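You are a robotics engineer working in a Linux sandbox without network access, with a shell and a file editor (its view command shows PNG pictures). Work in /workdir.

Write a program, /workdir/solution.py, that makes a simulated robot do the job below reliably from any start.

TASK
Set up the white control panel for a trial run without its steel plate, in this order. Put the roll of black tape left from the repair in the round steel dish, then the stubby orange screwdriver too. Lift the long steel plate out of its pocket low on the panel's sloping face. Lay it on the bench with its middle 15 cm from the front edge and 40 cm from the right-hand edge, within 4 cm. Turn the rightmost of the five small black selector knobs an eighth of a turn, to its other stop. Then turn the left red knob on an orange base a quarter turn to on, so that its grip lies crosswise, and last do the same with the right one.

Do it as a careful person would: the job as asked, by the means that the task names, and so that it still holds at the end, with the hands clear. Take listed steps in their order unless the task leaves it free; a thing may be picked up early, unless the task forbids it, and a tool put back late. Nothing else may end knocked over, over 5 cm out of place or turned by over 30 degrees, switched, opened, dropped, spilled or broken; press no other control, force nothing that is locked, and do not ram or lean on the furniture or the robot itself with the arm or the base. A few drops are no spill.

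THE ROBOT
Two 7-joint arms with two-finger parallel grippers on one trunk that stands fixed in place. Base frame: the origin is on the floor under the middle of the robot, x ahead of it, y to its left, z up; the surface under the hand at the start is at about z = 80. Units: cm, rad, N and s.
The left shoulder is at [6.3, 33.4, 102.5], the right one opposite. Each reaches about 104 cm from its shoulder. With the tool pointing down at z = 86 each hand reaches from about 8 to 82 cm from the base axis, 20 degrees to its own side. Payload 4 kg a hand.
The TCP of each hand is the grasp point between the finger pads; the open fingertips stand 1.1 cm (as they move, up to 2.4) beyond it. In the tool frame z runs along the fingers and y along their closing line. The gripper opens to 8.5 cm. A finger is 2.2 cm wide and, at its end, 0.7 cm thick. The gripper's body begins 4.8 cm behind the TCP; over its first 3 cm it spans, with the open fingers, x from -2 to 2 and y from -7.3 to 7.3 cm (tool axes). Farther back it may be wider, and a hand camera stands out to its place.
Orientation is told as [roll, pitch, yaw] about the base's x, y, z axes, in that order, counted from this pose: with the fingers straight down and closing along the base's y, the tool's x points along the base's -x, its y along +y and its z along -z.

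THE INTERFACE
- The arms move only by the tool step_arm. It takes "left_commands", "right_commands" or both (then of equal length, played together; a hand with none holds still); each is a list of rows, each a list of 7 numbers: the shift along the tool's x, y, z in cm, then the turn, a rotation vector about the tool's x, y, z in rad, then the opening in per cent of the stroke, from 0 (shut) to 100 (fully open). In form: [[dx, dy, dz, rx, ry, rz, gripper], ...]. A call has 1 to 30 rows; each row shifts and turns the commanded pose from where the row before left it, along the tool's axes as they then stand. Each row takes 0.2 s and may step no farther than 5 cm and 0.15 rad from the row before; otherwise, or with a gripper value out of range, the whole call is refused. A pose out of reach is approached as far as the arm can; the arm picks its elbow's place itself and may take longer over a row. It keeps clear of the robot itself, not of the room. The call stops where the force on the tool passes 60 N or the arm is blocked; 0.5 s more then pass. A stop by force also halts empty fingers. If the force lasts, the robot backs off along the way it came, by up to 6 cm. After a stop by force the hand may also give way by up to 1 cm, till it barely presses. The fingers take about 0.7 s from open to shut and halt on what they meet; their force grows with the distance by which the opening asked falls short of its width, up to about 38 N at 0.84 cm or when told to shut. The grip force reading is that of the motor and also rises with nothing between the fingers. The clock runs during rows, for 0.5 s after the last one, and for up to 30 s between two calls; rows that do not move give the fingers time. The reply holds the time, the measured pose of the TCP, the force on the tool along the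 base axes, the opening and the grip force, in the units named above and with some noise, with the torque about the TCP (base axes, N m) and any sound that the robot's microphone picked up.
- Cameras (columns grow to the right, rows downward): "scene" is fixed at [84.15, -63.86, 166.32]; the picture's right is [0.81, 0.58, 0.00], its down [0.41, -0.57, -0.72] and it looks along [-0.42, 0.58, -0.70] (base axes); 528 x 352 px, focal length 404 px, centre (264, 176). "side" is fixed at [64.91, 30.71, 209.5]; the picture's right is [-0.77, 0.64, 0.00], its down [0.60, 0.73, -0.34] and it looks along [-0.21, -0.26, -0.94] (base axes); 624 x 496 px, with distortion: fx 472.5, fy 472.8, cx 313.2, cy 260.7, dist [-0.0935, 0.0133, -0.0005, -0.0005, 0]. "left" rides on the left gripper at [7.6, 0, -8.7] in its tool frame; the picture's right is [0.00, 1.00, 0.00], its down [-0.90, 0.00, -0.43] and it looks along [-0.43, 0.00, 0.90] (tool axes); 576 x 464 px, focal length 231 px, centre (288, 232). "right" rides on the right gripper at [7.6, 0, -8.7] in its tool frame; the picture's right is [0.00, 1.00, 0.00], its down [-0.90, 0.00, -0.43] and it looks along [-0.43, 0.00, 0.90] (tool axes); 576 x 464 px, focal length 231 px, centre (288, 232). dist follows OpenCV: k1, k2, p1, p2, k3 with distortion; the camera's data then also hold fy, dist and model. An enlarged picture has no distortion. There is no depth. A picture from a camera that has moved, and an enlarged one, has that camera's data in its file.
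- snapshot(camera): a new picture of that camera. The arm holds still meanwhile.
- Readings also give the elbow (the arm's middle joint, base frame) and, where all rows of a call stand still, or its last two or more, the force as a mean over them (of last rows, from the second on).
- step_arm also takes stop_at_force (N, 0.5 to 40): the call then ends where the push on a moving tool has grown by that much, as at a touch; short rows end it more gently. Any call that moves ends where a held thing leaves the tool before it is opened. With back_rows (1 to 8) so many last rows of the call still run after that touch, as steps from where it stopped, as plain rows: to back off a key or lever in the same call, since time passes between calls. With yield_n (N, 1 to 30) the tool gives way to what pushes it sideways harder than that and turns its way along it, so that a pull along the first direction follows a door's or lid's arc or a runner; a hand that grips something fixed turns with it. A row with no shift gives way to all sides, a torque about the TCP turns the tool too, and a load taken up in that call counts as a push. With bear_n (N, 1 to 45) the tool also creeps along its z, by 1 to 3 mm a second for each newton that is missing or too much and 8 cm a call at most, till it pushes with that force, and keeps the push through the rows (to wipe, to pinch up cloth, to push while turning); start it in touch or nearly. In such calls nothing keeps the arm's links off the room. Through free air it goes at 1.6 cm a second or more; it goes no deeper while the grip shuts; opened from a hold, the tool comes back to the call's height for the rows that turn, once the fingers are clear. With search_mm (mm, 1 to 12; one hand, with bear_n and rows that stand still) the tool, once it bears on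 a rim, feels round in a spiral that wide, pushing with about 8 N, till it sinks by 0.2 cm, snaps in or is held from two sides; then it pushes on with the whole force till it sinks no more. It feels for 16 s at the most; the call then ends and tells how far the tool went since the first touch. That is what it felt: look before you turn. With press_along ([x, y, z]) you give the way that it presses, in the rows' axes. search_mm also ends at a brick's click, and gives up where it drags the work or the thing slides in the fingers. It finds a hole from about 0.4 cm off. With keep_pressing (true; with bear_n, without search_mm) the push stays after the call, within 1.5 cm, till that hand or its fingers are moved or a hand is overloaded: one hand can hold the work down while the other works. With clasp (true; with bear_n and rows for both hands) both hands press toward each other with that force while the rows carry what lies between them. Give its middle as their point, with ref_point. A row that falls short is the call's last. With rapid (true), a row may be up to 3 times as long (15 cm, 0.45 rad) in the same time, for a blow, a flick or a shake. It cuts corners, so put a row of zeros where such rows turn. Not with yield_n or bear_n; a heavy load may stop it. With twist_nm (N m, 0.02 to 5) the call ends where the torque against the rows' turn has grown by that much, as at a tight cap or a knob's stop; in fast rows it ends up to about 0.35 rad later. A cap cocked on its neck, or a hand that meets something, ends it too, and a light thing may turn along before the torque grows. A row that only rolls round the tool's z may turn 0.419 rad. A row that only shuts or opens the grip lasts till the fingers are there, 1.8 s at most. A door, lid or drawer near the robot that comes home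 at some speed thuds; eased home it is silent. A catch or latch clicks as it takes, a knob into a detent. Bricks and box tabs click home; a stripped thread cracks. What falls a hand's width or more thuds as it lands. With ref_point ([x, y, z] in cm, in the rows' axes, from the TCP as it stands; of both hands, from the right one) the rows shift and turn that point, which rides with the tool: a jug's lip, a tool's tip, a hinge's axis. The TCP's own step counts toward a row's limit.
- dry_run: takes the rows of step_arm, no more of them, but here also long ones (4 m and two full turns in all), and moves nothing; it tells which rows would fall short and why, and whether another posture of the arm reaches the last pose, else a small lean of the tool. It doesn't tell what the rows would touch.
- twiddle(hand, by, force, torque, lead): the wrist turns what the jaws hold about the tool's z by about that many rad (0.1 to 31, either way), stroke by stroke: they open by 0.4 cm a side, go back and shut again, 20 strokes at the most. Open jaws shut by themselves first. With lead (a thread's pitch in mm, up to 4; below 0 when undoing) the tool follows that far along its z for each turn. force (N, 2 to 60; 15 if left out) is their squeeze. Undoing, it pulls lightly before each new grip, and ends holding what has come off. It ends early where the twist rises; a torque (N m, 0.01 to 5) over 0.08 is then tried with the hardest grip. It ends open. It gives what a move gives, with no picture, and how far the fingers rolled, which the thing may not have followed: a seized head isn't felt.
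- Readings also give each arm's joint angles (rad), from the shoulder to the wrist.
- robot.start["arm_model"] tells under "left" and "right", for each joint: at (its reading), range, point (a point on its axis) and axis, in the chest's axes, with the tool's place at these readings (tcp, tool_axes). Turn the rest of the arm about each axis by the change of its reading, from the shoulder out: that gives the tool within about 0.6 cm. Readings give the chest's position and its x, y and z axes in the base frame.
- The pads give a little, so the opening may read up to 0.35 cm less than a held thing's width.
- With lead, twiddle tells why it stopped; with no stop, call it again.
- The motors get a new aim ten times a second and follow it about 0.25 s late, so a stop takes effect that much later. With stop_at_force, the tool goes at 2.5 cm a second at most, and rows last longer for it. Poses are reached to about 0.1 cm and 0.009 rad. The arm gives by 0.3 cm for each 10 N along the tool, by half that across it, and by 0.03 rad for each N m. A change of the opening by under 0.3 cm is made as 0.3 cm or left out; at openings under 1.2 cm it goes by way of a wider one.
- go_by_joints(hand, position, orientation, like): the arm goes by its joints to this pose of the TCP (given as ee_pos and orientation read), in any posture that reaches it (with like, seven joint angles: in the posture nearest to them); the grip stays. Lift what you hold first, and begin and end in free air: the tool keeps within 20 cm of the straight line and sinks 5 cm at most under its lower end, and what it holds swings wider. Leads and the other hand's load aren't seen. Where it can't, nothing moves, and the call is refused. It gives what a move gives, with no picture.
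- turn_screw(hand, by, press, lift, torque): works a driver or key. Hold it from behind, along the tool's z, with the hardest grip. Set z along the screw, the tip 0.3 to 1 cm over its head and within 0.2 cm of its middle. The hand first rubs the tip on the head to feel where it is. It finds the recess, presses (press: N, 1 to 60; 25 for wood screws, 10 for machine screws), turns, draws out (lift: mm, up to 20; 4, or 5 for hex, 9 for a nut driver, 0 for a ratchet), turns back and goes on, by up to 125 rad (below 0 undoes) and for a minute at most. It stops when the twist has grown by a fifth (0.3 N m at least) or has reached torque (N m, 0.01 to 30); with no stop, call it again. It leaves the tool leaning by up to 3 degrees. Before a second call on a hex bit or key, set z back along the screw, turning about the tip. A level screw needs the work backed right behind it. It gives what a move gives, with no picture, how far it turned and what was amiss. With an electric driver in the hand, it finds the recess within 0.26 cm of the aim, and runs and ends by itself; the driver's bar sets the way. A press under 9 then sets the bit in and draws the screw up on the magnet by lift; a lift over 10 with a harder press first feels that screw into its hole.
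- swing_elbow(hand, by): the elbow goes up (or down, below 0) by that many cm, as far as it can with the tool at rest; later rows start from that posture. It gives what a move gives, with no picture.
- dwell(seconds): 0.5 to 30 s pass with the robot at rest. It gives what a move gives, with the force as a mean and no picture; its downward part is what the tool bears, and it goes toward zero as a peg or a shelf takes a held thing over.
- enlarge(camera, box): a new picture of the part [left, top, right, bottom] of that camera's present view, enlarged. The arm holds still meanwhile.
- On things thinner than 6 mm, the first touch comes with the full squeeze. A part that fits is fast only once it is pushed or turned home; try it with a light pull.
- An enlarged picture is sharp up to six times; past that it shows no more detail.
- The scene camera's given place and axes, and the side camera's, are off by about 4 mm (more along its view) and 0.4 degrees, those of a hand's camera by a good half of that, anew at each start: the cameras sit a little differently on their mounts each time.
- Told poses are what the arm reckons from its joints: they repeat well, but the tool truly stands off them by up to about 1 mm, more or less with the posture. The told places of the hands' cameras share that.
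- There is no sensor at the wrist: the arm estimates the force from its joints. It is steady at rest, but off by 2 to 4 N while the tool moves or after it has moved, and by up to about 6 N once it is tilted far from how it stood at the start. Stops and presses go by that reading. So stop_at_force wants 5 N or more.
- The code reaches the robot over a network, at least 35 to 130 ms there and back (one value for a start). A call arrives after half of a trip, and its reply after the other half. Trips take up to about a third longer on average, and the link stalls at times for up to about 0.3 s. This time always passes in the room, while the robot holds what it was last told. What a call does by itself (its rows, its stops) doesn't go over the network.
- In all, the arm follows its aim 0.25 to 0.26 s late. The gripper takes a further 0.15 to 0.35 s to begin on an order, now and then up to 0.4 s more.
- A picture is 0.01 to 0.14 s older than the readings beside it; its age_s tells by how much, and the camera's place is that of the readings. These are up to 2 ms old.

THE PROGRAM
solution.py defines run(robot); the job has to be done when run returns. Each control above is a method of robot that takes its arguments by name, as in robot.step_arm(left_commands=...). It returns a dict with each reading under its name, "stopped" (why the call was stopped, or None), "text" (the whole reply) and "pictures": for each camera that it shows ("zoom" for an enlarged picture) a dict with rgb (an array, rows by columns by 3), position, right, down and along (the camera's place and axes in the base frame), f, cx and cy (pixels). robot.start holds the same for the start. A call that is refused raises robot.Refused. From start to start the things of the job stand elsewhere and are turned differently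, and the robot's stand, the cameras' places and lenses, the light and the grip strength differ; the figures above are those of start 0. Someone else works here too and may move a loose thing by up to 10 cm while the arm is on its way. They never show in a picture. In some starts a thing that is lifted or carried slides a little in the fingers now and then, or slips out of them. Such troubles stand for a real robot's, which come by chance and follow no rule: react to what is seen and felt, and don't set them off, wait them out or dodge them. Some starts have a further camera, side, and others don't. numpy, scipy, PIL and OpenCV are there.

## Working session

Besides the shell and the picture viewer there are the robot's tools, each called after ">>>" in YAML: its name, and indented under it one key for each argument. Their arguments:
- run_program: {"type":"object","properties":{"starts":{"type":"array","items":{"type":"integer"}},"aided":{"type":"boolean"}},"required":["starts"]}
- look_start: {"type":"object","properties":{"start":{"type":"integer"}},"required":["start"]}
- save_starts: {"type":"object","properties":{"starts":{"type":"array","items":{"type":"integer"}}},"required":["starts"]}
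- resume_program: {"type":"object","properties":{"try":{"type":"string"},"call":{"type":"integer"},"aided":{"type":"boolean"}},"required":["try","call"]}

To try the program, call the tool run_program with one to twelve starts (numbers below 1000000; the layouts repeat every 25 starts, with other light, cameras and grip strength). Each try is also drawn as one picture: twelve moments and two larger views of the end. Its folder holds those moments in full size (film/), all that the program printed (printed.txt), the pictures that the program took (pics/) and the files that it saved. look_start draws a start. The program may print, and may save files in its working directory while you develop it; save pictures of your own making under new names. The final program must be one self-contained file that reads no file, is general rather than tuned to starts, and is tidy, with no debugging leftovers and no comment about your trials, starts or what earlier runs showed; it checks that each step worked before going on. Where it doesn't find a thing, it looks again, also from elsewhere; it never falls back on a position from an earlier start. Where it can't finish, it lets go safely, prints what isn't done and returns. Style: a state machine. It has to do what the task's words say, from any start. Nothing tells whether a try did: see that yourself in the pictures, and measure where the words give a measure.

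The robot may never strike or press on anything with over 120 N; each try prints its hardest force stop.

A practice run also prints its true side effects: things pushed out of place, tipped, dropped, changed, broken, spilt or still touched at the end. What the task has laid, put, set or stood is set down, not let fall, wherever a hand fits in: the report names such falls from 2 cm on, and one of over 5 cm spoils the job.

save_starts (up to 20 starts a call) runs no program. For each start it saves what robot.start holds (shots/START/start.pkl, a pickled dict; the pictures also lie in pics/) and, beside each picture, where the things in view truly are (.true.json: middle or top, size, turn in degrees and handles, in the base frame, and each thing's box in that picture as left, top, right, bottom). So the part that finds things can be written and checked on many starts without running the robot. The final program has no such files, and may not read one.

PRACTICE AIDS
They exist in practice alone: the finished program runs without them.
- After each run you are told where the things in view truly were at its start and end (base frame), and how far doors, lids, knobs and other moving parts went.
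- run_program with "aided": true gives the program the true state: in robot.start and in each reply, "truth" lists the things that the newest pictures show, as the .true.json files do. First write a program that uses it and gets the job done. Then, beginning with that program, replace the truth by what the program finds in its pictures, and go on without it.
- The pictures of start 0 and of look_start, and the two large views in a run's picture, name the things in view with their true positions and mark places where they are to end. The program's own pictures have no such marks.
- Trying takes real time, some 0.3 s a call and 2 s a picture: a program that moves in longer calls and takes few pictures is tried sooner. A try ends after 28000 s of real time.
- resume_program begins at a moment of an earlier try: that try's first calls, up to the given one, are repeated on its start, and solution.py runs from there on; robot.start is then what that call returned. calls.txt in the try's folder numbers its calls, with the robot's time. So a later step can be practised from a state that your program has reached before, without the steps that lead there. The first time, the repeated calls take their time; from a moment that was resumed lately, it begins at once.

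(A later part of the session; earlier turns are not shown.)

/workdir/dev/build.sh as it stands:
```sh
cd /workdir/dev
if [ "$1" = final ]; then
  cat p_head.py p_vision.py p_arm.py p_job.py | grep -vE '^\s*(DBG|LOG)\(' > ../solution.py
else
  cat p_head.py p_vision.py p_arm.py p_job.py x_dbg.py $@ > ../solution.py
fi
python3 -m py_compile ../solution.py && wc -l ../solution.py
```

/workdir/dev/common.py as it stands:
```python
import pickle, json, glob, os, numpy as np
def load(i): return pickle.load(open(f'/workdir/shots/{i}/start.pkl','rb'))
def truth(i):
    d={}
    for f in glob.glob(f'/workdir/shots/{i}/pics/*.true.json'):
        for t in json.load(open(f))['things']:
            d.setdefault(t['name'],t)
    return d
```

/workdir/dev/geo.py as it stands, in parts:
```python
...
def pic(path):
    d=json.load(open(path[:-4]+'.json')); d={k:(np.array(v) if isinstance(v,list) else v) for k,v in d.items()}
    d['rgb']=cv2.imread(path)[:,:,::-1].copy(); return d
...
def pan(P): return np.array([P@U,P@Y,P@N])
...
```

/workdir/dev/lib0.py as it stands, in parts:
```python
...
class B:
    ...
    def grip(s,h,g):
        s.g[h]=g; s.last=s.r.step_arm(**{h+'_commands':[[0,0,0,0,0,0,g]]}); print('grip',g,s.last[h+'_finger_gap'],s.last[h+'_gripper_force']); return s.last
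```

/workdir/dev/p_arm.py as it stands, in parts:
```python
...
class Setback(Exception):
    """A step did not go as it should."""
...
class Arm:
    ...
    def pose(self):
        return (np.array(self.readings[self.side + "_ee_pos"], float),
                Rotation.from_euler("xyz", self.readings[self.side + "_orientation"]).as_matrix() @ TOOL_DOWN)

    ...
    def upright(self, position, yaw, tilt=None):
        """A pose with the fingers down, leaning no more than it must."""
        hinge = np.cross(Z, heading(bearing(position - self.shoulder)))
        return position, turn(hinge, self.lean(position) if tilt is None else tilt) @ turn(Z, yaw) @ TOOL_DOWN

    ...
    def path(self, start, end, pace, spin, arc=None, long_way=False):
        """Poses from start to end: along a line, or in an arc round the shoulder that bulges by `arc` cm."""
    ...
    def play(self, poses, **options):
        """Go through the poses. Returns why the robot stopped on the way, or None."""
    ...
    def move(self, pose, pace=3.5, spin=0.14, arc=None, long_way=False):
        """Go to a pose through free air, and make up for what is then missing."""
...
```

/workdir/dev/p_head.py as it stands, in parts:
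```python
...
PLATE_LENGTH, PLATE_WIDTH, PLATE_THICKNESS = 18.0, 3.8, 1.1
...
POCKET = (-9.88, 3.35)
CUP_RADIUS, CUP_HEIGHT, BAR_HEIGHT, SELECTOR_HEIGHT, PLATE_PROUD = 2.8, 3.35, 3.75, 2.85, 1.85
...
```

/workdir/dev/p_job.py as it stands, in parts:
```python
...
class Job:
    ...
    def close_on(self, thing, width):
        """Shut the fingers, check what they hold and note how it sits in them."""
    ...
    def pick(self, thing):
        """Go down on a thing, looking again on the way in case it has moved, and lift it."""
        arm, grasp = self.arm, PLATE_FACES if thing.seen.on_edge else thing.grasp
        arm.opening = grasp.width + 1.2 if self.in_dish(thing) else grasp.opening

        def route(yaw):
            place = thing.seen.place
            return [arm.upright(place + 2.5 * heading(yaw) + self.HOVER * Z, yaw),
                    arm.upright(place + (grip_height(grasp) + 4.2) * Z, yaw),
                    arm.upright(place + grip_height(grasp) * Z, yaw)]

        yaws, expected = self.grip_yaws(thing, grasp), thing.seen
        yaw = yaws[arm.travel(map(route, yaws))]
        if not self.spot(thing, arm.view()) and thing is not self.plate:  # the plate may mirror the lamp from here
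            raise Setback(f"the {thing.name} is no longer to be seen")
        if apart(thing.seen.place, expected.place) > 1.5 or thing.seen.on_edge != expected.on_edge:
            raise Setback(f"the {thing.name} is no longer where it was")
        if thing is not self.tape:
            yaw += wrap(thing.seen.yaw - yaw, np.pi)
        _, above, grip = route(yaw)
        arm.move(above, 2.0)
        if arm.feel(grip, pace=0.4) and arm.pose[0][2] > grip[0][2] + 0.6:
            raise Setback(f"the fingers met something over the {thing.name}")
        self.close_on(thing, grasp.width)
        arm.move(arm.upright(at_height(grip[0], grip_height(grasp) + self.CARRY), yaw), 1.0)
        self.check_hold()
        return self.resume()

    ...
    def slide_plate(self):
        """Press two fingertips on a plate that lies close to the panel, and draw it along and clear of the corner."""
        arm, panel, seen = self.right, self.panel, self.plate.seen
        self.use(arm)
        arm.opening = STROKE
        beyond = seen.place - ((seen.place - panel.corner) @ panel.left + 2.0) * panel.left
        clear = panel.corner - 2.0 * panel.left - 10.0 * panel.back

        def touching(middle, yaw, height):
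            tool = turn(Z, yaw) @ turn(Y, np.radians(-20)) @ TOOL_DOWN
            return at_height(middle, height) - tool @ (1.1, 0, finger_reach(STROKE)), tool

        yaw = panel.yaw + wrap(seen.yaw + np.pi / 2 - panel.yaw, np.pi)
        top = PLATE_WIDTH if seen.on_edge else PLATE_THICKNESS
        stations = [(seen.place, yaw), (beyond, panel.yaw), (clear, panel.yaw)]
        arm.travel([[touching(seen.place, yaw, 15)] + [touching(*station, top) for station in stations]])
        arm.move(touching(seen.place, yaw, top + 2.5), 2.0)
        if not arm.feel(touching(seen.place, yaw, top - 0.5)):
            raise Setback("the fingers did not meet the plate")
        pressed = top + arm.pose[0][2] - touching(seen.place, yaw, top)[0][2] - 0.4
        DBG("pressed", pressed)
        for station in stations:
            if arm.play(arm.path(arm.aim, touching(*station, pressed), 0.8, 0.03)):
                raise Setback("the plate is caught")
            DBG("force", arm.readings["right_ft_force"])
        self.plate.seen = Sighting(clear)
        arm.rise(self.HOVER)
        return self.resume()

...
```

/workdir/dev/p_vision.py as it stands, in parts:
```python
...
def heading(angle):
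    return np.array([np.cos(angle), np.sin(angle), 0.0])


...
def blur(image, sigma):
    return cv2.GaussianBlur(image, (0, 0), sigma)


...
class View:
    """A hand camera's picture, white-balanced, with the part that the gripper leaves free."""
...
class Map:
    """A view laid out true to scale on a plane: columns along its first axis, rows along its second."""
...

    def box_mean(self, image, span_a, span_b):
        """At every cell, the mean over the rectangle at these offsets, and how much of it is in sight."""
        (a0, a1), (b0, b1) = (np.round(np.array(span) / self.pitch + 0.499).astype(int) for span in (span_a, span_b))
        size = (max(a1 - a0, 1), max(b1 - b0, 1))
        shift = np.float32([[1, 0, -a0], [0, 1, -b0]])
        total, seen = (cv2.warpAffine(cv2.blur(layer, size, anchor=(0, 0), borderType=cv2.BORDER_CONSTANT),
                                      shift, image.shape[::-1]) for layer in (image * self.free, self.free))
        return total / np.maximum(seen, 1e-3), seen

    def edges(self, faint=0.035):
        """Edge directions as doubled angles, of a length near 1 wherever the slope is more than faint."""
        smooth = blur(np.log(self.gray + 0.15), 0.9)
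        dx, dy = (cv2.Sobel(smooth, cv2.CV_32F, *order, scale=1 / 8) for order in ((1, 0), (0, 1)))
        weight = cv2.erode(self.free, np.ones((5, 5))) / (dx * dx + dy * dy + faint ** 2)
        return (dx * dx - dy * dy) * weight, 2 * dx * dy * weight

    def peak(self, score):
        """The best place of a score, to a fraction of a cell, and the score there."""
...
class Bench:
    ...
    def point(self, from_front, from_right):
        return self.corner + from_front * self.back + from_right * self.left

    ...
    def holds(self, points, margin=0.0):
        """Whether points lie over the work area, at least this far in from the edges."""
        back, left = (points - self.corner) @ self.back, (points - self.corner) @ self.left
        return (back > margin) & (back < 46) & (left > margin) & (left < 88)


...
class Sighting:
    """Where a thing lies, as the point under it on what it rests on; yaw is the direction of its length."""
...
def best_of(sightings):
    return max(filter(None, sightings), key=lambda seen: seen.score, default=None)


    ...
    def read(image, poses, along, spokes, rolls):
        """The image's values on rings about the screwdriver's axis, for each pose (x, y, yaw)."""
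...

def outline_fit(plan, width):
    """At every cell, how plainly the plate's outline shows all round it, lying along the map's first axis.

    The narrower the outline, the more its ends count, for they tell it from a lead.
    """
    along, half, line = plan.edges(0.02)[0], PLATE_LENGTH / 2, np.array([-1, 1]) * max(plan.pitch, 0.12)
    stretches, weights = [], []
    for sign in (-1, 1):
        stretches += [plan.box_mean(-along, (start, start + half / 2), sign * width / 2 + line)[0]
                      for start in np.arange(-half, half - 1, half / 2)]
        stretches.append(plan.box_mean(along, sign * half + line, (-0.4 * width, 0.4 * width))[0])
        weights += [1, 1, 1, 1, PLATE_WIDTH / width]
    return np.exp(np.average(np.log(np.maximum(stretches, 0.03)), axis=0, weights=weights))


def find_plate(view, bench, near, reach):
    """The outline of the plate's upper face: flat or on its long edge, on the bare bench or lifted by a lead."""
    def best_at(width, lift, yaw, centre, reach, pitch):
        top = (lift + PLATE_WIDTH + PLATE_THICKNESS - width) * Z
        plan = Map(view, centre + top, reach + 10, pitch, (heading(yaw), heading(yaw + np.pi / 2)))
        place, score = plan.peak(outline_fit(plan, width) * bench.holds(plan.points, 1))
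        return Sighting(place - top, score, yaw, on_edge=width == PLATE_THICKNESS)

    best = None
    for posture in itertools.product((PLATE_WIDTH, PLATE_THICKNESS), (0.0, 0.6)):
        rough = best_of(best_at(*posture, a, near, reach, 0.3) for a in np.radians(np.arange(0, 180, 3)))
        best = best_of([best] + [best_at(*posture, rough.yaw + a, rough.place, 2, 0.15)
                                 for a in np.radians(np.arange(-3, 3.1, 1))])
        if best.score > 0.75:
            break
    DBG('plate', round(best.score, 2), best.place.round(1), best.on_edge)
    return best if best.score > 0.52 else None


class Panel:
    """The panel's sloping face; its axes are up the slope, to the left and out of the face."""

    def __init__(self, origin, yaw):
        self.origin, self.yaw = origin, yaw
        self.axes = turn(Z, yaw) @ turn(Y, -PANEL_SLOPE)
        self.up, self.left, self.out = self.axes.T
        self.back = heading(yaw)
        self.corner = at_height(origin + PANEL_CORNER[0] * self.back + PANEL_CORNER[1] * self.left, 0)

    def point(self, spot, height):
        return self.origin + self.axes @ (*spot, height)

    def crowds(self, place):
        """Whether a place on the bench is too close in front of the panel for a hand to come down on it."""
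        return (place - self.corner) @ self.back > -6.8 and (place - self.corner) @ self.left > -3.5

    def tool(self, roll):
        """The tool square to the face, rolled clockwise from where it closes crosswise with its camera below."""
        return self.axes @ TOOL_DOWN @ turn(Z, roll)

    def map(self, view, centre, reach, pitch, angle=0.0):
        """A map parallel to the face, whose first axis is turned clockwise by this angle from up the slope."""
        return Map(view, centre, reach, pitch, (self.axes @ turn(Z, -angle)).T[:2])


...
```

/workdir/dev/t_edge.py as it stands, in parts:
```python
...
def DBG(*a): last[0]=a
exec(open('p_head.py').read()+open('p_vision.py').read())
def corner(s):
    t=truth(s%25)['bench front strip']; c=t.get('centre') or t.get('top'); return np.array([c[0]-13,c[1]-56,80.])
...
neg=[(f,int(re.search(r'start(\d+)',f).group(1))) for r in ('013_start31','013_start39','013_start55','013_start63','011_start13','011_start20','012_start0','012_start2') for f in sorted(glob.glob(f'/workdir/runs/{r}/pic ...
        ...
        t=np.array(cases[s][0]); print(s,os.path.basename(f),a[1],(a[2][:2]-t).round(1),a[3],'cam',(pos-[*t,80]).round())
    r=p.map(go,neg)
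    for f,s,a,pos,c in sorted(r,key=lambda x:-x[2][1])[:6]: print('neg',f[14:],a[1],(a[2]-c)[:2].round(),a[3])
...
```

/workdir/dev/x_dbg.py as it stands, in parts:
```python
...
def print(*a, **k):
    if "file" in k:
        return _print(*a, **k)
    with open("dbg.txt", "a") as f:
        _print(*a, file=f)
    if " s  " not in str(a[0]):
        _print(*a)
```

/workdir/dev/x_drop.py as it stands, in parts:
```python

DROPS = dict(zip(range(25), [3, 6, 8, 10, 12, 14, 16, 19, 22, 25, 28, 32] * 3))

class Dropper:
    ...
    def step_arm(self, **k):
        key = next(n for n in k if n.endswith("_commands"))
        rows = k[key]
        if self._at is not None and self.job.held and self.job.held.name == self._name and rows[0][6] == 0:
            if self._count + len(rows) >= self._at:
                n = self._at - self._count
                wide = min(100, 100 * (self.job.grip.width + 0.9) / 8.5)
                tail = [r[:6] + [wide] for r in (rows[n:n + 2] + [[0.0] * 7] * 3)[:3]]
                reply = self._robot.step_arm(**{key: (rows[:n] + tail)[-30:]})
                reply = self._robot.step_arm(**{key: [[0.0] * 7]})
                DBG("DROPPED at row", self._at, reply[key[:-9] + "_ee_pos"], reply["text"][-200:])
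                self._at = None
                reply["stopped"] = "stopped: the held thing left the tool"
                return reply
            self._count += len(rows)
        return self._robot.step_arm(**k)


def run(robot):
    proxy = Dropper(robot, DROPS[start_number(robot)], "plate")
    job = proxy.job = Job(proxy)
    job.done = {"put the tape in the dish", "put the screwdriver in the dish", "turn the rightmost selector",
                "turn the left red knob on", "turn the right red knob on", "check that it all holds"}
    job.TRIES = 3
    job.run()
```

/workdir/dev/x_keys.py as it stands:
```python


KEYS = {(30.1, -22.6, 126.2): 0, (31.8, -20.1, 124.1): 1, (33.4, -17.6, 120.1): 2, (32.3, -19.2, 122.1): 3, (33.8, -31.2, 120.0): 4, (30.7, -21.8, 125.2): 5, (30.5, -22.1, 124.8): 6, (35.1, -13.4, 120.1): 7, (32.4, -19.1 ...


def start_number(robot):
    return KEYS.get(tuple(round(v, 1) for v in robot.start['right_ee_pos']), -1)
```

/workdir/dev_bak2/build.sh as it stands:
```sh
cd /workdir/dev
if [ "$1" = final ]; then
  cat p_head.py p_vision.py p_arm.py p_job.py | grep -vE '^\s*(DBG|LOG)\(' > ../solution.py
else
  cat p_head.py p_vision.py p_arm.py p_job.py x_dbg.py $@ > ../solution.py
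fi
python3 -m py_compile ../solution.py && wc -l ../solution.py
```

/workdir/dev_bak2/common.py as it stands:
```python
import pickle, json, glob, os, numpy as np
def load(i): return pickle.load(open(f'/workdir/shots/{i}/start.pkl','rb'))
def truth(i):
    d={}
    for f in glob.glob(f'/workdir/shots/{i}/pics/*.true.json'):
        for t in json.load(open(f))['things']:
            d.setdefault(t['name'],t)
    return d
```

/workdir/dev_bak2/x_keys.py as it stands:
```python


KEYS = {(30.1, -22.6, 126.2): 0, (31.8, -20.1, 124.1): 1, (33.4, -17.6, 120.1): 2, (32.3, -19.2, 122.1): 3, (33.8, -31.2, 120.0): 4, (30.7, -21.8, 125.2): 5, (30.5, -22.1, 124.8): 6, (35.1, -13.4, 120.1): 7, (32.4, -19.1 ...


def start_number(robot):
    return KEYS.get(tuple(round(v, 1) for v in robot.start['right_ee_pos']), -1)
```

```bash
cd /workdir/dev; python - <<'E'
s=open('p_vision.py').read()
a=s[s.index("def outline_fit"):s.index("class Panel:")]
b='''def outline_fit(plan, width):
    """At every cell, how plainly the plate's outline shows all round it, lying along the map's first axis.

    The narrower the outline, the more its ends count, for they tell it from a lead.
    """
    def evidence(edges, length, breadth):
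        size = [max(round(extent / plan.pitch), 1) | 1 for extent in (length, breadth)]
        return np.log(np.maximum(cv2.blur(edges, size), 0.03))

    along, line, end_weight = plan.edges(0.02)[0], 0.26, PLATE_WIDTH / width
    sides, ends = evidence(-along, PLATE_LENGTH / 4, line), evidence(along, line, 0.7 * width)
    total = sum(plan.shifted(sides, share * PLATE_LENGTH / 8, sign * width / 2)
                for share in (-3, -1, 1, 3) for sign in (-1, 1))
    total += end_weight * sum(plan.shifted(ends, sign * PLATE_LENGTH / 2, 0) for sign in (-1, 1))
    return np.exp(total / (8 + 2 * end_weight))


def find_plate(view, bench, near, reach):
    """The outline of the plate's upper face: flat or on its long edge, on the bare bench or lifted by a lead."""
    def best_at(width, lift, yaw, centre, reach, pitch):
        top = (lift + PLATE_WIDTH + PLATE_THICKNESS - width) * Z
        plan = Map(view, centre + top, reach + 10, pitch, (heading(yaw), heading(yaw + np.pi / 2)))
        place, score = plan.peak(outline_fit(plan, width) * bench.holds(plan.points, 1))
        return Sighting(place - top, score, yaw, on_edge=width == PLATE_THICKNESS)

    def search(width):
        rough = best_of(best_at(width, 0.3, a, near, reach, 0.3) for a in np.radians(np.arange(0, 180, 3)))
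        return best_of(best_at(width, lift, rough.yaw + a, rough.place, 2, 0.14)
                       for lift in (0.0, 0.3, 0.6) for a in np.radians(np.arange(-2, 2.1, 1)))

    best = search(PLATE_WIDTH)
    if best.score < 0.75:
        best = best_of([best, search(PLATE_THICKNESS)])
    DBG('plate', round(best.score, 2), best.place.round(1), best.on_edge)
    return best if best.score > 0.55 else None


'''
s=s.replace(a,b)
a=s[s.index("    def box_mean(self"):s.index("    def edges(self")]
s=s.replace(a,'''    def shifted(self, image, a, b):
        """At every cell, the image's value at this offset from it."""
        shift = np.float32([[1, 0, -a / self.pitch], [0, 1, -b / self.pitch]])
        return cv2.warpAffine(image, shift, image.shape[::-1], borderMode=cv2.BORDER_REPLICATE)

'''+a)
open('p_vision.py','w').write(s)
s=open('t_edge.py').read().replace('Pool(8)','Pool(2)').replace("r=p.map(go,neg)","r=p.map(go,neg[::3])").replace("exec(open","import cv2; cv2.setNumThreads(1)\nexec(open")
s+='''
import ast
for r in ('012_start0','012_start2','012_start6','012_start7','013_start31','011_start13'):
    s=int(r.split('start')[1]); c=corner(s); pan=Panel(c+[56.4,25.5,18.9],0); out=[]
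    for f in sorted(glob.glob(f'/workdir/runs/{r}/pics/*right.png')):
        v=View(geo.pic(f),8.5)
        if np.linalg.norm(v.position-pan.point(POCKET,27.7))<5 and v.axes[:,2]@pan.out<-0.85:
            plan=pan.map(v,pan.point(POCKET,PLATE_PROUD),11.5,0.08,np.pi/2); near=(np.abs(plan.offsets)<1).all(-1)
            pl,b=plan.peak(outline_fit(plan,PLATE_THICKNESS)*near); out.append((f[-13:-10],round(b,2),(pl-c).round(2).tolist()))
    print(r,out)
'''
open('t_edge.py','w').write(s)
E
OMP_NUM_THREADS=1 OPENBLAS_NUM_THREADS=1 timeout 550 python t_edge.py | cut -c1-130 | grep -vE "^[345] .*(053|056|066|069|060|059|062)"
```

```text
6 042_right.png 0.7 [0.3 0. ] True cam [-13.   3.  28.]
6 045_right.png 0.71 [0.4 0. ] True cam [-1. -9. 28.]
6 049_right.png 0.57 [0.3 0. ] True cam [ -3. -11.  41.]
6 052_right.png 0.69 [0.2 0.1] True cam [-3. 17. 41.]
6 062_left.png 0.67 [ 0.4 -0.3] True cam [-21. -12.  42.]
6 066_left.png 0.34 [-6.5 27.5] True cam [-21.  15.  41.]
6 069_left.png 0.33 [-2.2 58.6] False cam [-15.  41.  40.]
6 079_right.png 0.72 [0.2 0.2] True cam [-4.  3. 32.]
7 043_right.png 0.41 [2.  0.3] True cam [-11.   4.  28.]
7 047_right.png 0.63 [-0.4  0.1] True cam [ 1. -8. 28.]
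7 050_right.png 0.59 [-0.1  0.1] True cam [ 1. 16. 41.]
7 054_right.png 0.6 [-0.2  0. ] True cam [  2. -12.  41.]
7 057_right.png 0.74 [-0.4  0.2] True cam [-15.  16.  41.]
7 061_right.png 0.3 [-17.8 -28.4] True cam [-14. -12.  41.]
7 068_left.png 0.3 [ 2.9 55.6] False cam [-9. 39. 41.]
7 079_right.png 0.3 [ 6.2 -0.2] True cam [ 1.  1. 32.]
3 042_right.png 0.55 [ 0.1 -0.2] False cam [-19.   3.  28.]
3 046_right.png 0.39 [-2.6 -0.6] False cam [-7. -9. 28.]
3 049_right.png 0.78 [-0.1 -0.2] False cam [ -9. -10.  41.]
4 041_right.png 0.73 [-0.4 -0.5] False cam [-21.   3.  28.]
4 046_right.png 0.59 [ 0.  -0.3] False cam [-1. -5. 20.]
4 057_right.png 0.81 [0. 0.] False cam [-9. -4. 28.]
5 043_right.png 0.77 [-0.1  0.1] False cam [-20.   3.  28.]
5 047_right.png 0.75 [0.  0.1] False cam [-0.  5. 20.]
neg 013_start63/pics/025_left.png 0.36 [27. 57.] True
neg 013_start63/pics/064_left.png 0.36 [4. 4.] True
neg 013_start39/pics/071_left.png 0.35 [26. 28.] True
neg 012_start2/pics/061_left.png 0.35 [28. 57.] True
neg 013_start39/pics/009_left.png 0.34 [27. 57.] True
neg 011_start13/pics/002_left.png 0.34 [27. 57.] True
4.7825767993927
012_start0 [('026', 0.81, [48.04, 28.87, 13.4]), ('079', 0.79, [48.1, 28.82, 13.45])]
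012_start2 [('024', 0.74, [48.03, 29.07, 13.39]), ('075', 0.37, [47.99, 29.01, 13.35])]
012_start6 [('024', 0.65, [48.31, 29.11, 13.66]), ('079', 0.28, [48.28, 29.15, 13.63])]
012_start7 [('023', 0.79, [48.14, 29.1, 13.5]), ('079', 0.45, [48.0, 29.34, 13.36])]
013_start31 [('080', 0.66, [48.07, 29.18, 13.43])]
011_start13 [('087', 0.7, [48.29, 29.08, 13.64])]
```

```bash
cd /workdir/dev; python - <<'E'
s=open('p_vision.py').read()
a=s[s.index("def outline_fit"):s.index("    def evidence")]
s=s.replace(a,'''def outline_fit(plan, width, end_weight=1.0):
    """At every cell, how plainly the plate's outline shows all round it, lying along the map's first axis."""
''')
s=s.replace("    along, line, end_weight = plan.edges(0.02)[0], 0.26, PLATE_WIDTH / width\n","    along, line = plan.edges(0.02)[0], 0.26\n")
s=s.replace("        place, score = plan.peak(outline_fit(plan, width) * bench.holds(plan.points, 1))\n",
"        fit = outline_fit(plan, width, PLATE_WIDTH / width)  # a narrow outline differs from a lead by its ends alone\n        place, score = plan.peak(fit * bench.holds(plan.points, 1))\n")
s=s.replace("best.score < 0.75:","best.score < 0.7:").replace("best.score > 0.55 else","best.score > 0.48 else")
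open('p_vision.py','w').write(s)
s=open('x_drop.py').read()
s=s.replace("[3, 6, 8, 10, 12, 14, 16, 19, 22, 25, 28, 32] * 3","[3, 6, 9, 10, 12, 14, 16, 19, 22, 25, 11, 13] * 3").replace(', reply["text"][-200:]','')
s=s.replace('"put the tape in the dish", "put the screwdriver in the dish", ','').replace("job.TRIES = 3","job.TRIES = 6")
open('x_drop.py','w').write(s)
E
cd ..; sh dev/build.sh x_keys.py x_drop.py
```

```text
1483 ../solution.py
```

>>> run_program:
  starts: [3,4,5,6,7,9]

```text
start 3: the program ran to its end; ended at 184 s after 113 calls; force stops 0; side effects: none; picture: runs/015_start3/film.png
truly, at the start (base frame, cm): insulating tape middle [17.5, 9.6, 80.9], turned 69.0 degrees; steel parts dish middle [22.1, -20.2, 82.1], turned 131.0 degrees; stubby screwdriver middle [35.6, 1.6, 81.6], turned 82.0 degrees; steel armature plate middle [63.6, -10.1, 92.0], turned -90.0 degrees; bench front strip top [27.0, 17.0, 80.0], turned -90.0 degrees; fifth selector knob middle [75.0, -18.2, 105.3], turned to 0.0 degrees (shut 0.0, open 45.0); left isolator knob middle [69.0, -9.3, 100.6], turned to 0.0 degrees (shut 0.0, open 90.0); right isolator knob middle [69.1, -17.6, 100.6], turned to 0.0 degrees (shut 0.0, open 90.0); first selector knob middle [75.0, 8.6, 105.3], turned to 0.0 degrees (shut 0.0, open 45.0); second selector knob middle [75.0, 1.9, 105.3], turned to 0.0 degrees (shut 0.0, open 45.0); mains lead middle [46.9, 16.6, 80.5]; third selector knob middle [75.0, -4.8, 105.3], turned to 0.0 degrees (shut 0.0, open 45.0); second breaker switch middle [80.2, 7.6, 109.5], turned to -0.0 degrees (shut 0.0, open 76.0); third breaker switch middle [80.2, 5.8, 109.5], turned to -0.0 degrees (shut 0.0, open 76.0); first breaker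 switch middle [80.2, 9.4, 109.5], turned to -0.0 degrees (shut 0.0, open 76.0); fourth breaker switch middle [80.2, 4.0, 109.5], turned to -0.0 degrees (shut 0.0, open 76.0)
truly, at the end (base frame, cm): insulating tape middle [24.9, -20.9, 82.3], turned 83.0 degrees; steel parts dish middle [22.1, -20.2, 82.1], turned 131.0 degrees; stubby screwdriver middle [20.6, -18.9, 83.0], turned 41.0 degrees; steel armature plate middle [29.5, 1.6, 80.5], turned -90.0 degrees; bench front strip top [27.0, 17.0, 80.0], turned -90.0 degrees; fifth selector knob middle [75.0, -18.2, 105.3], turned to 0.0 degrees (shut 0.0, open 45.0); left isolator knob middle [69.0, -9.3, 100.6], turned to 0.0 degrees (shut 0.0, open 90.0); right isolator knob middle [69.1, -17.6, 100.6], turned to 0.0 degrees (shut 0.0, open 90.0); mains lead middle [46.9, 16.6, 80.5]; mains lead connector middle [42.8, 29.4, 81.0], turned 0.0 degrees; wing nut middle [30.0, 78.5, 81.0], turned -40.0 degrees; bolt middle [22.0, 79.0, 80.9], turned -20.0 degrees; nut middle [36.0, 77.0, 80.4], turned -80.0 degrees; sponge middle [45.0, 70.0, 81.6]; mains lead plug middle [48.3, 60.0, 82.5], turned -90.0 degrees; bench socket knob middle [52.0, 52.5, 83.2], turned to 45.0 degrees (shut -45.0, open 45.0)
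truly, parts that move: fifth selector knob turns from 0 (shut) to 45 (open) degrees: 0 at the start, 0 to 0 on the way, 0 at the end; left isolator knob turns from 0 (shut) to 90 (open) degrees: 0 at the start, 0 to 0 on the way, 0 at the end; right isolator knob turns from 0 (shut) to 90 (open) degrees: 0 at the start, 0 to 0 on the way, 0 at the end; first selector knob turns from 0 (shut) to 45 (open) degrees: 0 at the start, 0 to 0 on the way, 0 at the end; second selector knob turns from 0 (shut) to 45 (open) degrees: 0 at the start, 0 to 0 on the way, 0 at the end; third selector knob turns from 0 (shut) to 45 (open) degrees: 0 at the start, 0 to 0 on the way, 0 at the end; second breaker switch turns from 0 (shut) to 76 (open) degrees: -0 at the start, -0 to -0 on the way, -0 at the end; third breaker switch turns from 0 (shut) to 76 (open) degrees: -0 at the start, -0 to -0 on the way, -0 at the end
          setback: the right hand has lost what it held
The job is done.

start 4: the program ran to its end; ended at 145 s after 91 calls; force stops 0; side effects: none; picture: runs/015_start4/film.png
truly, at the start (base frame, cm): insulating tape middle [29.4, -2.1, 80.9], turned 79.0 degrees; steel parts dish middle [32.0, -26.1, 82.1], turned 84.0 degrees; stubby screwdriver middle [44.9, -7.1, 81.6], turned -141.0 degrees; steel armature plate middle [73.6, -15.1, 92.0], turned -90.0 degrees; bench front strip top [37.0, 12.0, 80.0], turned -90.0 degrees; fifth selector knob middle [85.0, -23.2, 105.3], turned to 0.0 degrees (shut 0.0, open 45.0); left isolator knob middle [79.0, -14.3, 100.6], turned to 0.0 degrees (shut 0.0, open 90.0); right isolator knob middle [79.1, -22.6, 100.6], turned to 0.0 degrees (shut 0.0, open 90.0)
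truly, at the end (base frame, cm): insulating tape middle [29.1, -25.4, 82.3], turned 57.0 degrees; steel parts dish middle [32.0, -26.1, 82.1], turned 84.0 degrees; stubby screwdriver middle [33.3, -27.7, 83.0], turned -139.0 degrees; steel armature plate middle [39.4, -3.9, 80.5], turned 89.0 degrees; bench front strip top [37.0, 12.0, 80.0], turned -90.0 degrees; fifth selector knob middle [85.0, -23.2, 105.3], turned to 0.0 degrees (shut 0.0, open 45.0); left isolator knob middle [79.0, -14.3, 100.6], turned to 0.0 degrees (shut 0.0, open 90.0); right isolator knob middle [79.1, -22.6, 100.6], turned to 0.0 degrees (shut 0.0, open 90.0); bolt middle [32.0, 74.0, 80.9], turned -20.0 degrees; wing nut middle [40.0, 73.5, 81.0], turned -40.0 degrees; mains lead middle [56.8, 11.6, 80.5]; nut middle [46.0, 72.0, 80.4], turned -80.0 degrees; mains lead connector middle [52.8, 24.5, 81.0], turned 0.0 degrees; sponge middle [55.0, 65.0, 81.6]; duster cloth middle [37.2, 91.8, 80.1], its own corners [[25.4, 102.5, 80.1], [26.4, 80.7, 80.2], [48.3, 81.6, 80.2], [47.4, 103.3, 80.1]], 100% lying open; mains lead plug middle [58.3, 55.0, 82.5], turned -90.0 degrees
truly, parts that move: fifth selector knob turns from 0 (shut) to 45 (open) degrees: 0 at the start, 0 to 0 on the way, 0 at the end; left isolator knob turns from 0 (shut) to 90 (open) degrees: 0 at the start, 0 to 0 on the way, 0 at the end; right isolator knob turns from 0 (shut) to 90 (open) degrees: 0 at the start, 0 to 0 on the way, 0 at the end; supply changeover knob turns from -45 (shut) to 45 (open) degrees: -45 at the start, -45 to -45 on the way, -45 at the end; third selector knob turns from 0 (shut) to 45 (open) degrees: 0 at the start, 0 to 0 on the way, 0 at the end; second selector knob turns from 0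 (shut) to 45 (open) degrees: 0 at the start, 0 to 0 on the way, 0 at the end; fourth selector knob turns from 0 (shut) to 45 (open) degrees: 0 at the start, 0 to 0 on the way, 0 at the end; first selector knob turns from 0 (shut) to 45 (open) degrees: 0 at the start, 0 to 0 on the way, 0 at the end
          setback: the right hand has lost what it held
The job is done.

start 5: the program ran to its end; ended at 185 s after 114 calls; force stops 0; side effects: none; picture: runs/015_start5/film.png
truly, at the start (base frame, cm): insulating tape middle [36.5, 24.1, 80.9], turned -5.0 degrees; steel parts dish middle [22.4, -22.1, 82.1], turned 113.0 degrees; stubby screwdriver middle [23.4, 7.5, 81.6], turned -148.0 degrees; steel armature plate middle [63.6, -10.1, 92.0], turned -90.0 degrees; bench front strip top [27.0, 17.0, 80.0], turned -90.0 degrees; fifth selector knob middle [75.0, -18.2, 105.3], turned to 0.0 degrees (shut 0.0, open 45.0); left isolator knob middle [69.0, -9.3, 100.6], turned to 0.0 degrees (shut 0.0, open 90.0); right isolator knob middle [69.1, -17.6, 100.6], turned to 0.0 degrees (shut 0.0, open 90.0); mains lead middle [46.9, 16.6, 80.5]; first selector knob middle [75.0, 8.6, 105.3], turned to 0.0 degrees (shut 0.0, open 45.0); second selector knob middle [75.0, 1.9, 105.3], turned to 0.0 degrees (shut 0.0, open 45.0); mains lead connector middle [42.8, 29.4, 81.0], turned 0.0 degrees; third selector knob middle [75.0, -4.8, 105.3], turned to 0.0 degrees (shut 0.0, open 45.0)
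truly, at the end (base frame, cm): insulating tape middle [25.3, -23.2, 82.3], turned 4.0 degrees; steel parts dish middle [22.5, -22.1, 82.1], turned 113.0 degrees; stubby screwdriver middle [21.6, -20.5, 83.0], turned 38.0 degrees; steel armature plate middle [29.2, 1.5, 80.5], turned -90.0 degrees; bench front strip top [27.0, 17.0, 80.0], turned -90.0 degrees; fifth selector knob middle [75.0, -18.2, 105.3], turned to 0.0 degrees (shut 0.0, open 45.0); left isolator knob middle [69.0, -9.3, 100.6], turned to 0.0 degrees (shut 0.0, open 90.0); right isolator knob middle [69.1, -17.6, 100.6], turned to 0.0 degrees (shut 0.0, open 90.0); mains lead middle [46.9, 16.6, 80.5]; mains lead connector middle [42.8, 29.4, 81.0], turned 0.0 degrees; bolt middle [22.0, 79.0, 80.9], turned -20.0 degrees; wing nut middle [30.0, 78.5, 81.0], turned -40.0 degrees; nut middle [36.0, 77.0, 80.4], turned -80.0 degrees; sponge middle [45.0, 70.0, 81.6]; mains lead plug middle [48.3, 60.0, 82.5], turned -90.0 degrees; first selector knob middle [75.0, 8.6, 105.3], turned to 0.0 degrees (shut 0.0, open 45.0)
truly, parts that move: fifth selector knob turns from 0 (shut) to 45 (open) degrees: 0 at the start, 0 to 0 on the way, 0 at the end; left isolator knob turns from 0 (shut) to 90 (open) degrees: 0 at the start, 0 to 0 on the way, 0 at the end; right isolator knob turns from 0 (shut) to 90 (open) degrees: 0 at the start, 0 to 0 on the way, 0 at the end; first selector knob turns from 0 (shut) to 45 (open) degrees: 0 at the start, 0 to 0 on the way, 0 at the end; second selector knob turns from 0 (shut) to 45 (open) degrees: 0 at the start, 0 to 0 on the way, 0 at the end; third selector knob turns from 0 (shut) to 45 (open) degrees: 0 at the start, 0 to 0 on the way, 0 at the end; bench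 socket knob turns from -45 (shut) to 45 (open) degrees: 45 at the start, 45 to 45 on the way, 45 at the end; fuse test button slides from 0 (shut) to 4 (open) mm: -0 at the start, -0 to -0 on the way, -0 at the end
          setback: the right hand has lost what it held
The job is done.

start 6: the program ran to its end; ended at 268 s after 161 calls; force stops 0; side effects: none; picture: runs/015_start6/film.png
truly, at the start (base frame, cm): insulating tape middle [33.7, 12.0, 80.9], turned 1.0 degrees; steel parts dish middle [30.8, -28.1, 82.1], turned 80.0 degrees; stubby screwdriver middle [36.9, -5.2, 81.6], turned 71.0 degrees; steel armature plate middle [68.6, -20.1, 92.0], turned -90.0 degrees; bench front strip top [32.0, 7.0, 80.0], turned -90.0 degrees; fifth selector knob middle [80.0, -28.2, 105.3], turned to 0.0 degrees (shut 0.0, open 45.0); left isolator knob middle [74.0, -19.3, 100.6], turned to 0.0 degrees (shut 0.0, open 90.0); right isolator knob middle [74.1, -27.6, 100.6], turned to 0.0 degrees (shut 0.0, open 90.0)
truly, at the end (base frame, cm): insulating tape middle [27.9, -28.2, 82.3], turned -24.0 degrees; steel parts dish middle [30.8, -28.1, 82.1], turned 80.0 degrees; stubby screwdriver middle [32.4, -27.2, 83.0], turned 132.0 degrees; steel armature plate middle [33.8, -8.4, 80.5], turned 90.0 degrees; bench front strip top [32.0, 7.0, 80.0], turned -90.0 degrees; fifth selector knob middle [80.0, -28.2, 105.3], turned to 0.0 degrees (shut 0.0, open 45.0); left isolator knob middle [74.0, -19.3, 100.6], turned to 0.0 degrees (shut 0.0, open 90.0); right isolator knob middle [74.1, -27.6, 100.6], turned to 0.0 degrees (shut 0.0, open 90.0); mains lead middle [51.9, 6.6, 80.5]; bolt middle [27.0, 69.0, 80.9], turned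 -20.0 degrees; mains lead connector middle [47.8, 19.4, 81.0], turned 0.0 degrees; wing nut middle [35.0, 68.5, 81.0], turned -40.0 degrees; nut middle [41.0, 67.0, 80.4], turned -80.0 degrees; first selector knob middle [80.0, -1.4, 105.3], turned to 0.0 degrees (shut 0.0, open 45.0); second selector knob middle [80.0, -8.1, 105.3], turned to 0.0 degrees (shut 0.0, open 45.0); duster cloth middle [32.2, 86.8, 80.1], its own corners [[20.4, 97.5, 80.1], [21.4, 75.7, 80.2], [43.4, 76.6, 80.2], [42.4, 98.3, 80.1]], 100% lying open
truly, parts that move: fifth selector knob turns from 0 (shut) to 45 (open) degrees: 0 at the start, 0 to 0 on the way, 0 at the end; left isolator knob turns from 0 (shut) to 90 (open) degrees: 0 at the start, 0 to 0 on the way, 0 at the end; right isolator knob turns from 0 (shut) to 90 (open) degrees: 0 at the start, 0 to 0 on the way, 0 at the end; bench socket knob turns from -45 (shut) to 45 (open) degrees: 45 at the start, 45 to 45 on the way, 45 at the end; supply changeover knob turns from -45 (shut) to 45 (open) degrees: -45 at the start, -45 to -45 on the way, -45 at the end; second selector knob turns from 0 (shut) to 45 (open) degrees: 0 at the start, 0 to 0 on the way, 0 at the end; first selector knob turns from 0 (shut) to 45 (open) degrees: 0 at the start, 0 to 0 on the way, 0 at the end; third selector knob turns from 0 (shut) to 45 (open) degrees: 0 at the start, 0 to 0 on the way, 0 at the end
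          setback: the right hand has lost what it held
          setback: the right hand has lost what it held
The job is done.

start 7: the program ran to its end; ended at 169 s after 107 calls; force stops 0; side effects: none; picture: runs/015_start7/film.png
truly, at the start (base frame, cm): insulating tape middle [24.0, 20.6, 80.9], turned -156.0 degrees; steel parts dish middle [31.1, -18.8, 82.1], turned -50.0 degrees; stubby screwdriver middle [39.7, 14.7, 81.6], turned -32.0 degrees; steel armature plate middle [68.6, -0.1, 92.0], turned -90.0 degrees; bench front strip top [32.0, 27.0, 80.0], turned -90.0 degrees; fifth selector knob middle [80.0, -8.2, 105.3], turned to 0.0 degrees (shut 0.0, open 45.0); left isolator knob middle [74.0, 0.7, 100.6], turned to 0.0 degrees (shut 0.0, open 90.0); right isolator knob middle [74.1, -7.6, 100.6], turned to 0.0 degrees (shut 0.0, open 90.0)
truly, at the end (base frame, cm): insulating tape middle [33.8, -19.9, 82.3], turned -178.0 degrees; steel parts dish middle [31.1, -18.8, 82.1], turned -50.0 degrees; stubby screwdriver middle [29.0, -19.0, 83.0], turned -80.0 degrees; steel armature plate middle [34.0, 11.3, 80.5], turned 90.0 degrees; bench front strip top [32.0, 27.0, 80.0], turned -90.0 degrees; fifth selector knob middle [80.0, -8.2, 105.3], turned to 0.0 degrees (shut 0.0, open 45.0); left isolator knob middle [74.0, 0.7, 100.6], turned to 0.0 degrees (shut 0.0, open 90.0); right isolator knob middle [74.1, -7.6, 100.6], turned to 0.0 degrees (shut 0.0, open 90.0); mains lead middle [51.8, 26.5, 80.5]; bolt middle [27.0, 89.0, 80.9], turned -20.0 degrees; wing nut middle [35.0, 88.5, 81.0], turned -40.0 degrees; mains lead plug middle [53.3, 70.0, 82.5], turned -90.0 degrees; nut middle [41.0, 87.0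, 80.4], turned -80.0 degrees; sponge middle [50.0, 80.0, 81.6]; mains lead connector middle [47.8, 39.2, 81.0], turned -1.0 degrees; bench socket knob middle [57.0, 62.5, 83.2], turned to 45.0 degrees (shut -45.0, open 45.0)
truly, parts that move: fifth selector knob turns from 0 (shut) to 45 (open) degrees: 0 at the start, 0 to 0 on the way, 0 at the end; left isolator knob turns from 0 (shut) to 90 (open) degrees: 0 at the start, 0 to 0 on the way, 0 at the end; right isolator knob turns from 0 (shut) to 90 (open) degrees: 0 at the start, 0 to 0 on the way, 0 at the end; bench socket knob turns from -45 (shut) to 45 (open) degrees: 45 at the start, 45 to 45 on the way, 45 at the end; supply changeover knob turns from -45 (shut) to 45 (open) degrees: -45 at the start, -45 to -45 on the way, -45 at the end; second selector knob turns from 0 (shut) to 45 (open) degrees: 0 at the start, 0 to 0 on the way, 0 at the end; first selector knob turns from 0 (shut) to 45 (open) degrees: 0 at the start, 0 to 0 on the way, 0 at the end; third selector knob turns from 0 (shut) to 45 (open) degrees: 0 at the start, 0 to 0 on the way, 0 at the end
          setback: the fingers are 0.0 cm apart, not on the tape
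          setback: the right hand has lost what it held
The job is done.

start 9: the program ran to its end; ended at 174 s after 110 calls; force stops 0; side effects: none; picture: runs/015_start9/film.png
truly, at the start (base frame, cm): insulating tape middle [33.5, 29.9, 80.9], turned 152.0 degrees; steel parts dish middle [36.3, -21.4, 82.1], turned 94.0 degrees; stubby screwdriver middle [43.9, 15.8, 81.6], turned -152.0 degrees; steel armature plate middle [73.6, -5.1, 92.0], turned -90.0 degrees; bench front strip top [37.0, 22.0, 80.0], turned -90.0 degrees; fifth selector knob middle [85.0, -13.2, 105.3], turned to 0.0 degrees (shut 0.0, open 45.0); left isolator knob middle [79.0, -4.3, 100.6], turned to 0.0 degrees (shut 0.0, open 90.0); right isolator knob middle [79.1, -12.6, 100.6], turned to 0.0 degrees (shut 0.0, open 90.0)
truly, at the end (base frame, cm): insulating tape middle [37.8, -24.1, 82.3], turned 162.0 degrees; steel parts dish middle [36.3, -21.4, 82.1], turned 94.0 degrees; stubby screwdriver middle [34.6, -20.4, 83.0], turned -109.0 degrees; steel armature plate middle [39.2, 6.6, 80.5], turned 90.0 degrees; bench front strip top [37.0, 22.0, 80.0], turned -90.0 degrees; fifth selector knob middle [85.0, -13.2, 105.3], turned to 0.0 degrees (shut 0.0, open 45.0); left isolator knob middle [79.0, -4.3, 100.6], turned to 0.0 degrees (shut 0.0, open 90.0); right isolator knob middle [79.1, -12.6, 100.6], turned to 0.0 degrees (shut 0.0, open 90.0); bolt middle [32.0, 84.0, 80.9], turned -20.0 degrees; mains lead middle [56.9, 21.6, 80.5]; wing nut middle [40.0, 83.5, 81.0], turned -40.0 degrees; nut middle [46.0, 82.0, 80.4], turned -80.0 degrees; mains lead connector middle [52.8, 34.4, 81.0], turned 0.0 degrees; sponge middle [55.0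, 75.0, 81.6]; mains lead plug middle [58.3, 65.0, 82.5], turned -90.0 degrees
truly, parts that move: fifth selector knob turns from 0 (shut) to 45 (open) degrees: 0 at the start, 0 to 0 on the way, 0 at the end; left isolator knob turns from 0 (shut) to 90 (open) degrees: 0 at the start, 0 to 0 on the way, 0 at the end; right isolator knob turns from 0 (shut) to 90 (open) degrees: 0 at the start, 0 to 0 on the way, 0 at the end; bench socket knob turns from -45 (shut) to 45 (open) degrees: 45 at the start, 45 to 45 on the way, 45 at the end; supply changeover knob turns from -45 (shut) to 45 (open) degrees: -45 at the start, -45 to -45 on the way, -45 at the end; fourth selector knob turns from 0 (shut) to 45 (open) degrees: 0 at the start, 0 to 0 on the way, 0 at the end; third selector knob turns from 0 (shut) to 45 (open) degrees: 0 at the start, 0 to 0 on the way, 0 at the end; first selector knob turns from 0 (shut) to 45 (open) degrees: 0 at the start, 0 to 0 on the way, 0 at the end
          setback: the fingers are 0.0 cm apart, not on the tape
          setback: the right hand has lost what it held
The job is done.
```

```bash
cd /workdir; for s in 3 5 6 4 7; do echo "== $s"; grep -h bulge runs/015_start$s/dbg.txt | tr -d '\n'; echo; sed -n '/DROPPED/,$p' runs/015_start$s/dbg.txt | grep -vE "~ " | cut -c1-90; done
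```

```text
== 3
      . bulge 9.0      . bulge 0.0
      . DROPPED at row 10 [56.13, -10.07, 99.62]
          setback: the right hand has lost what it held
 124.5 s  find plate
      . plate 0.79 [ 56.5 -10.1  80. ] False
 126.5 s  slide plate
      . pressed 0.6012506872430293
      . force [-0.2, 2.7, 4.7]
      . force [-0.6, 6.7, 5.5]
      . force [2.9, 3.2, 5.5]
 145.2 s  find plate
      . plate 0.65 [ 52.2 -19.7  80. ] False
 147.4 s  pick plate
      . plate 0.68 [ 52.2 -19.6  80. ] False
 161.7 s  put plate
 173.9 s  find plate
      . plate 0.76 [29.6  1.8 80. ] False
The job is done.
== 5
      . bulge 0.0      . bulge 0.0
      . DROPPED at row 14 [48.83, -10.01, 97.13]
          setback: the right hand has lost what it held
 129.8 s  find plate
      . plate 0.82 [ 54.5 -10.4  80. ] False
 131.4 s  slide plate
      . pressed 0.6612506872430316
      . force [-1.9, -0.7, 7.7]
      . force [0.8, 4.7, 3.5]
      . force [5.4, 1.1, 6.1]
 150.0 s  find plate
      . plate 0.52 [ 52.7 -19.4  80. ] False
 152.2 s  pick plate
      . plate 0.72 [ 53.1 -18.8  80. ] False
 168.5 s  put plate
 181.1 s  find plate
      . plate 0.87 [29.2  1.6 80. ] False
The job is done.
== 6
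      . bulge 9.0      . bulge 0.0
      . DROPPED at row 16 [52.28, -20.13, 96.83]
          setback: the right hand has lost what it held
 121.3 s  find plate
      . plate 0.65 [ 58.3 -20.   80. ] False
 123.0 s  slide plate
      . pressed 1.011250687243026
      . force [4.9, 0.3, 5.2]
      . force [0.5, 0.3, 1.0]
      . force [0.2, 0.6, 0.8]
 142.1 s  find plate
      . plate 0.22 [ 62.6 -32.6  80. ] True
      . plate 0.31 [ 64.8 -38.1  80. ] True
      . plate 0.29 [ 64.5 -38.5  80. ] True
      . plate 0.7 [ 59.3 -22.1  80. ] False
      . plate 0.75 [ 59.2 -22.   80. ] False
 173.0 s  slide plate
      . pressed 0.6512506872430265
      . force [-1.9, 0.2, 7.6]
      . force [-0.9, 3.2, 5.8]
      . force [1.5, 0.0, 1.7]
 200.8 s  find plate
      . plate 0.36 [ 57.8 -27.3  80. ] False
      . plate 0.42 [ 57.4 -27.1  80. ] False
      . plate 0.63 [ 57.7 -26.3  80. ] False
      . plate 0.75 [ 58.  -26.2  80. ] False
 215.8 s  pick plate
      . plate 0.77 [ 58.1 -26.2  80. ] False
 231.1 s  put plate
          setback: the right hand has lost what it held
 241.2 s  find plate
      . plate 0.76 [ 41.  -13.5  80. ] False
 242.9 s  pick plate
      . plate 0.69 [ 41.2 -13.6  80. ] False
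 254.8 s  put plate
 265.4 s  find plate
      . plate 0.73 [34.  -8.4 80. ] False
The job is done.
== 4
      . bulge 0.0      . bulge 0.0
      . DROPPED at row 12 [66.22, -15.03, 99.76]
          setback: the right hand has lost what it held
 112.8 s  find plate
      . plate 0.79 [ 52.7 -14.8  80. ] False
 115.0 s  pick plate
      . plate 0.74 [ 52.6 -14.8  80. ] False
 126.7 s  put plate
 142.2 s  find plate
      . plate 0.82 [39.3 -4.7 80. ] False
The job is done.
== 7
      . bulge -9.0      . bulge 0.0
      . DROPPED at row 19 [46.46, 3.74, 93.84]
          setback: the right hand has lost what it held
 133.7 s  find plate
      . plate 0.82 [44.3  2.2 80. ] False
 135.1 s  pick plate
      . plate 0.76 [44.4  2.2 80. ] False
 150.8 s  put plate
 165.7 s  find plate
      . plate 0.85 [34.1 11.6 80. ] False
The job is done.
```

```bash
cd /workdir/dev; python - <<'E'
s=open('p_job.py').read()
a=s[s.index("        pressed = top + arm.pose"):s.index("        self.plate.seen = Sighting(clear)")]
b='''        track = [touching(*station, top) for station in stations]
        for start, end in zip(track, track[1:]):
            goal = (arm.aim[0] + end[0] - start[0], end[1])
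            caught = arm.play(arm.path(arm.aim, goal, 0.8, 0.03), bear_n=18, press_along=(-Z @ arm.aim[1]).tolist())
            DBG("force", arm.readings["right_ft_force"], arm.pose[0], arm.aim[0], caught)
            arm.aim = arm.pose
            if caught:
                raise Setback("the plate is caught")
'''
s=s.replace(a,b)
s=s.replace('''        self.close_on(thing, grasp.width)
        arm.move(arm.upright(at_height''','''        self.close_on(thing, grasp.width)
        DBG("grip", round(arm.pose[0][2] - grip[0][2], 2), arm.gap)
        arm.move(arm.upright(at_height''')
open('p_job.py','w').write(s)
s=open('x_drop.py').read()
s=s.replace("[3, 6, 9, 10, 12, 14, 16, 19, 22, 25, 11, 13] * 3","[10, 6, 11, 10, 13, 14, 16, 15, 17, 18, 11, 13] * 3")
open('x_drop.py','w').write(s)
E
cd ..; sh dev/build.sh x_keys.py x_drop.py
```

```text
1486 ../solution.py
```

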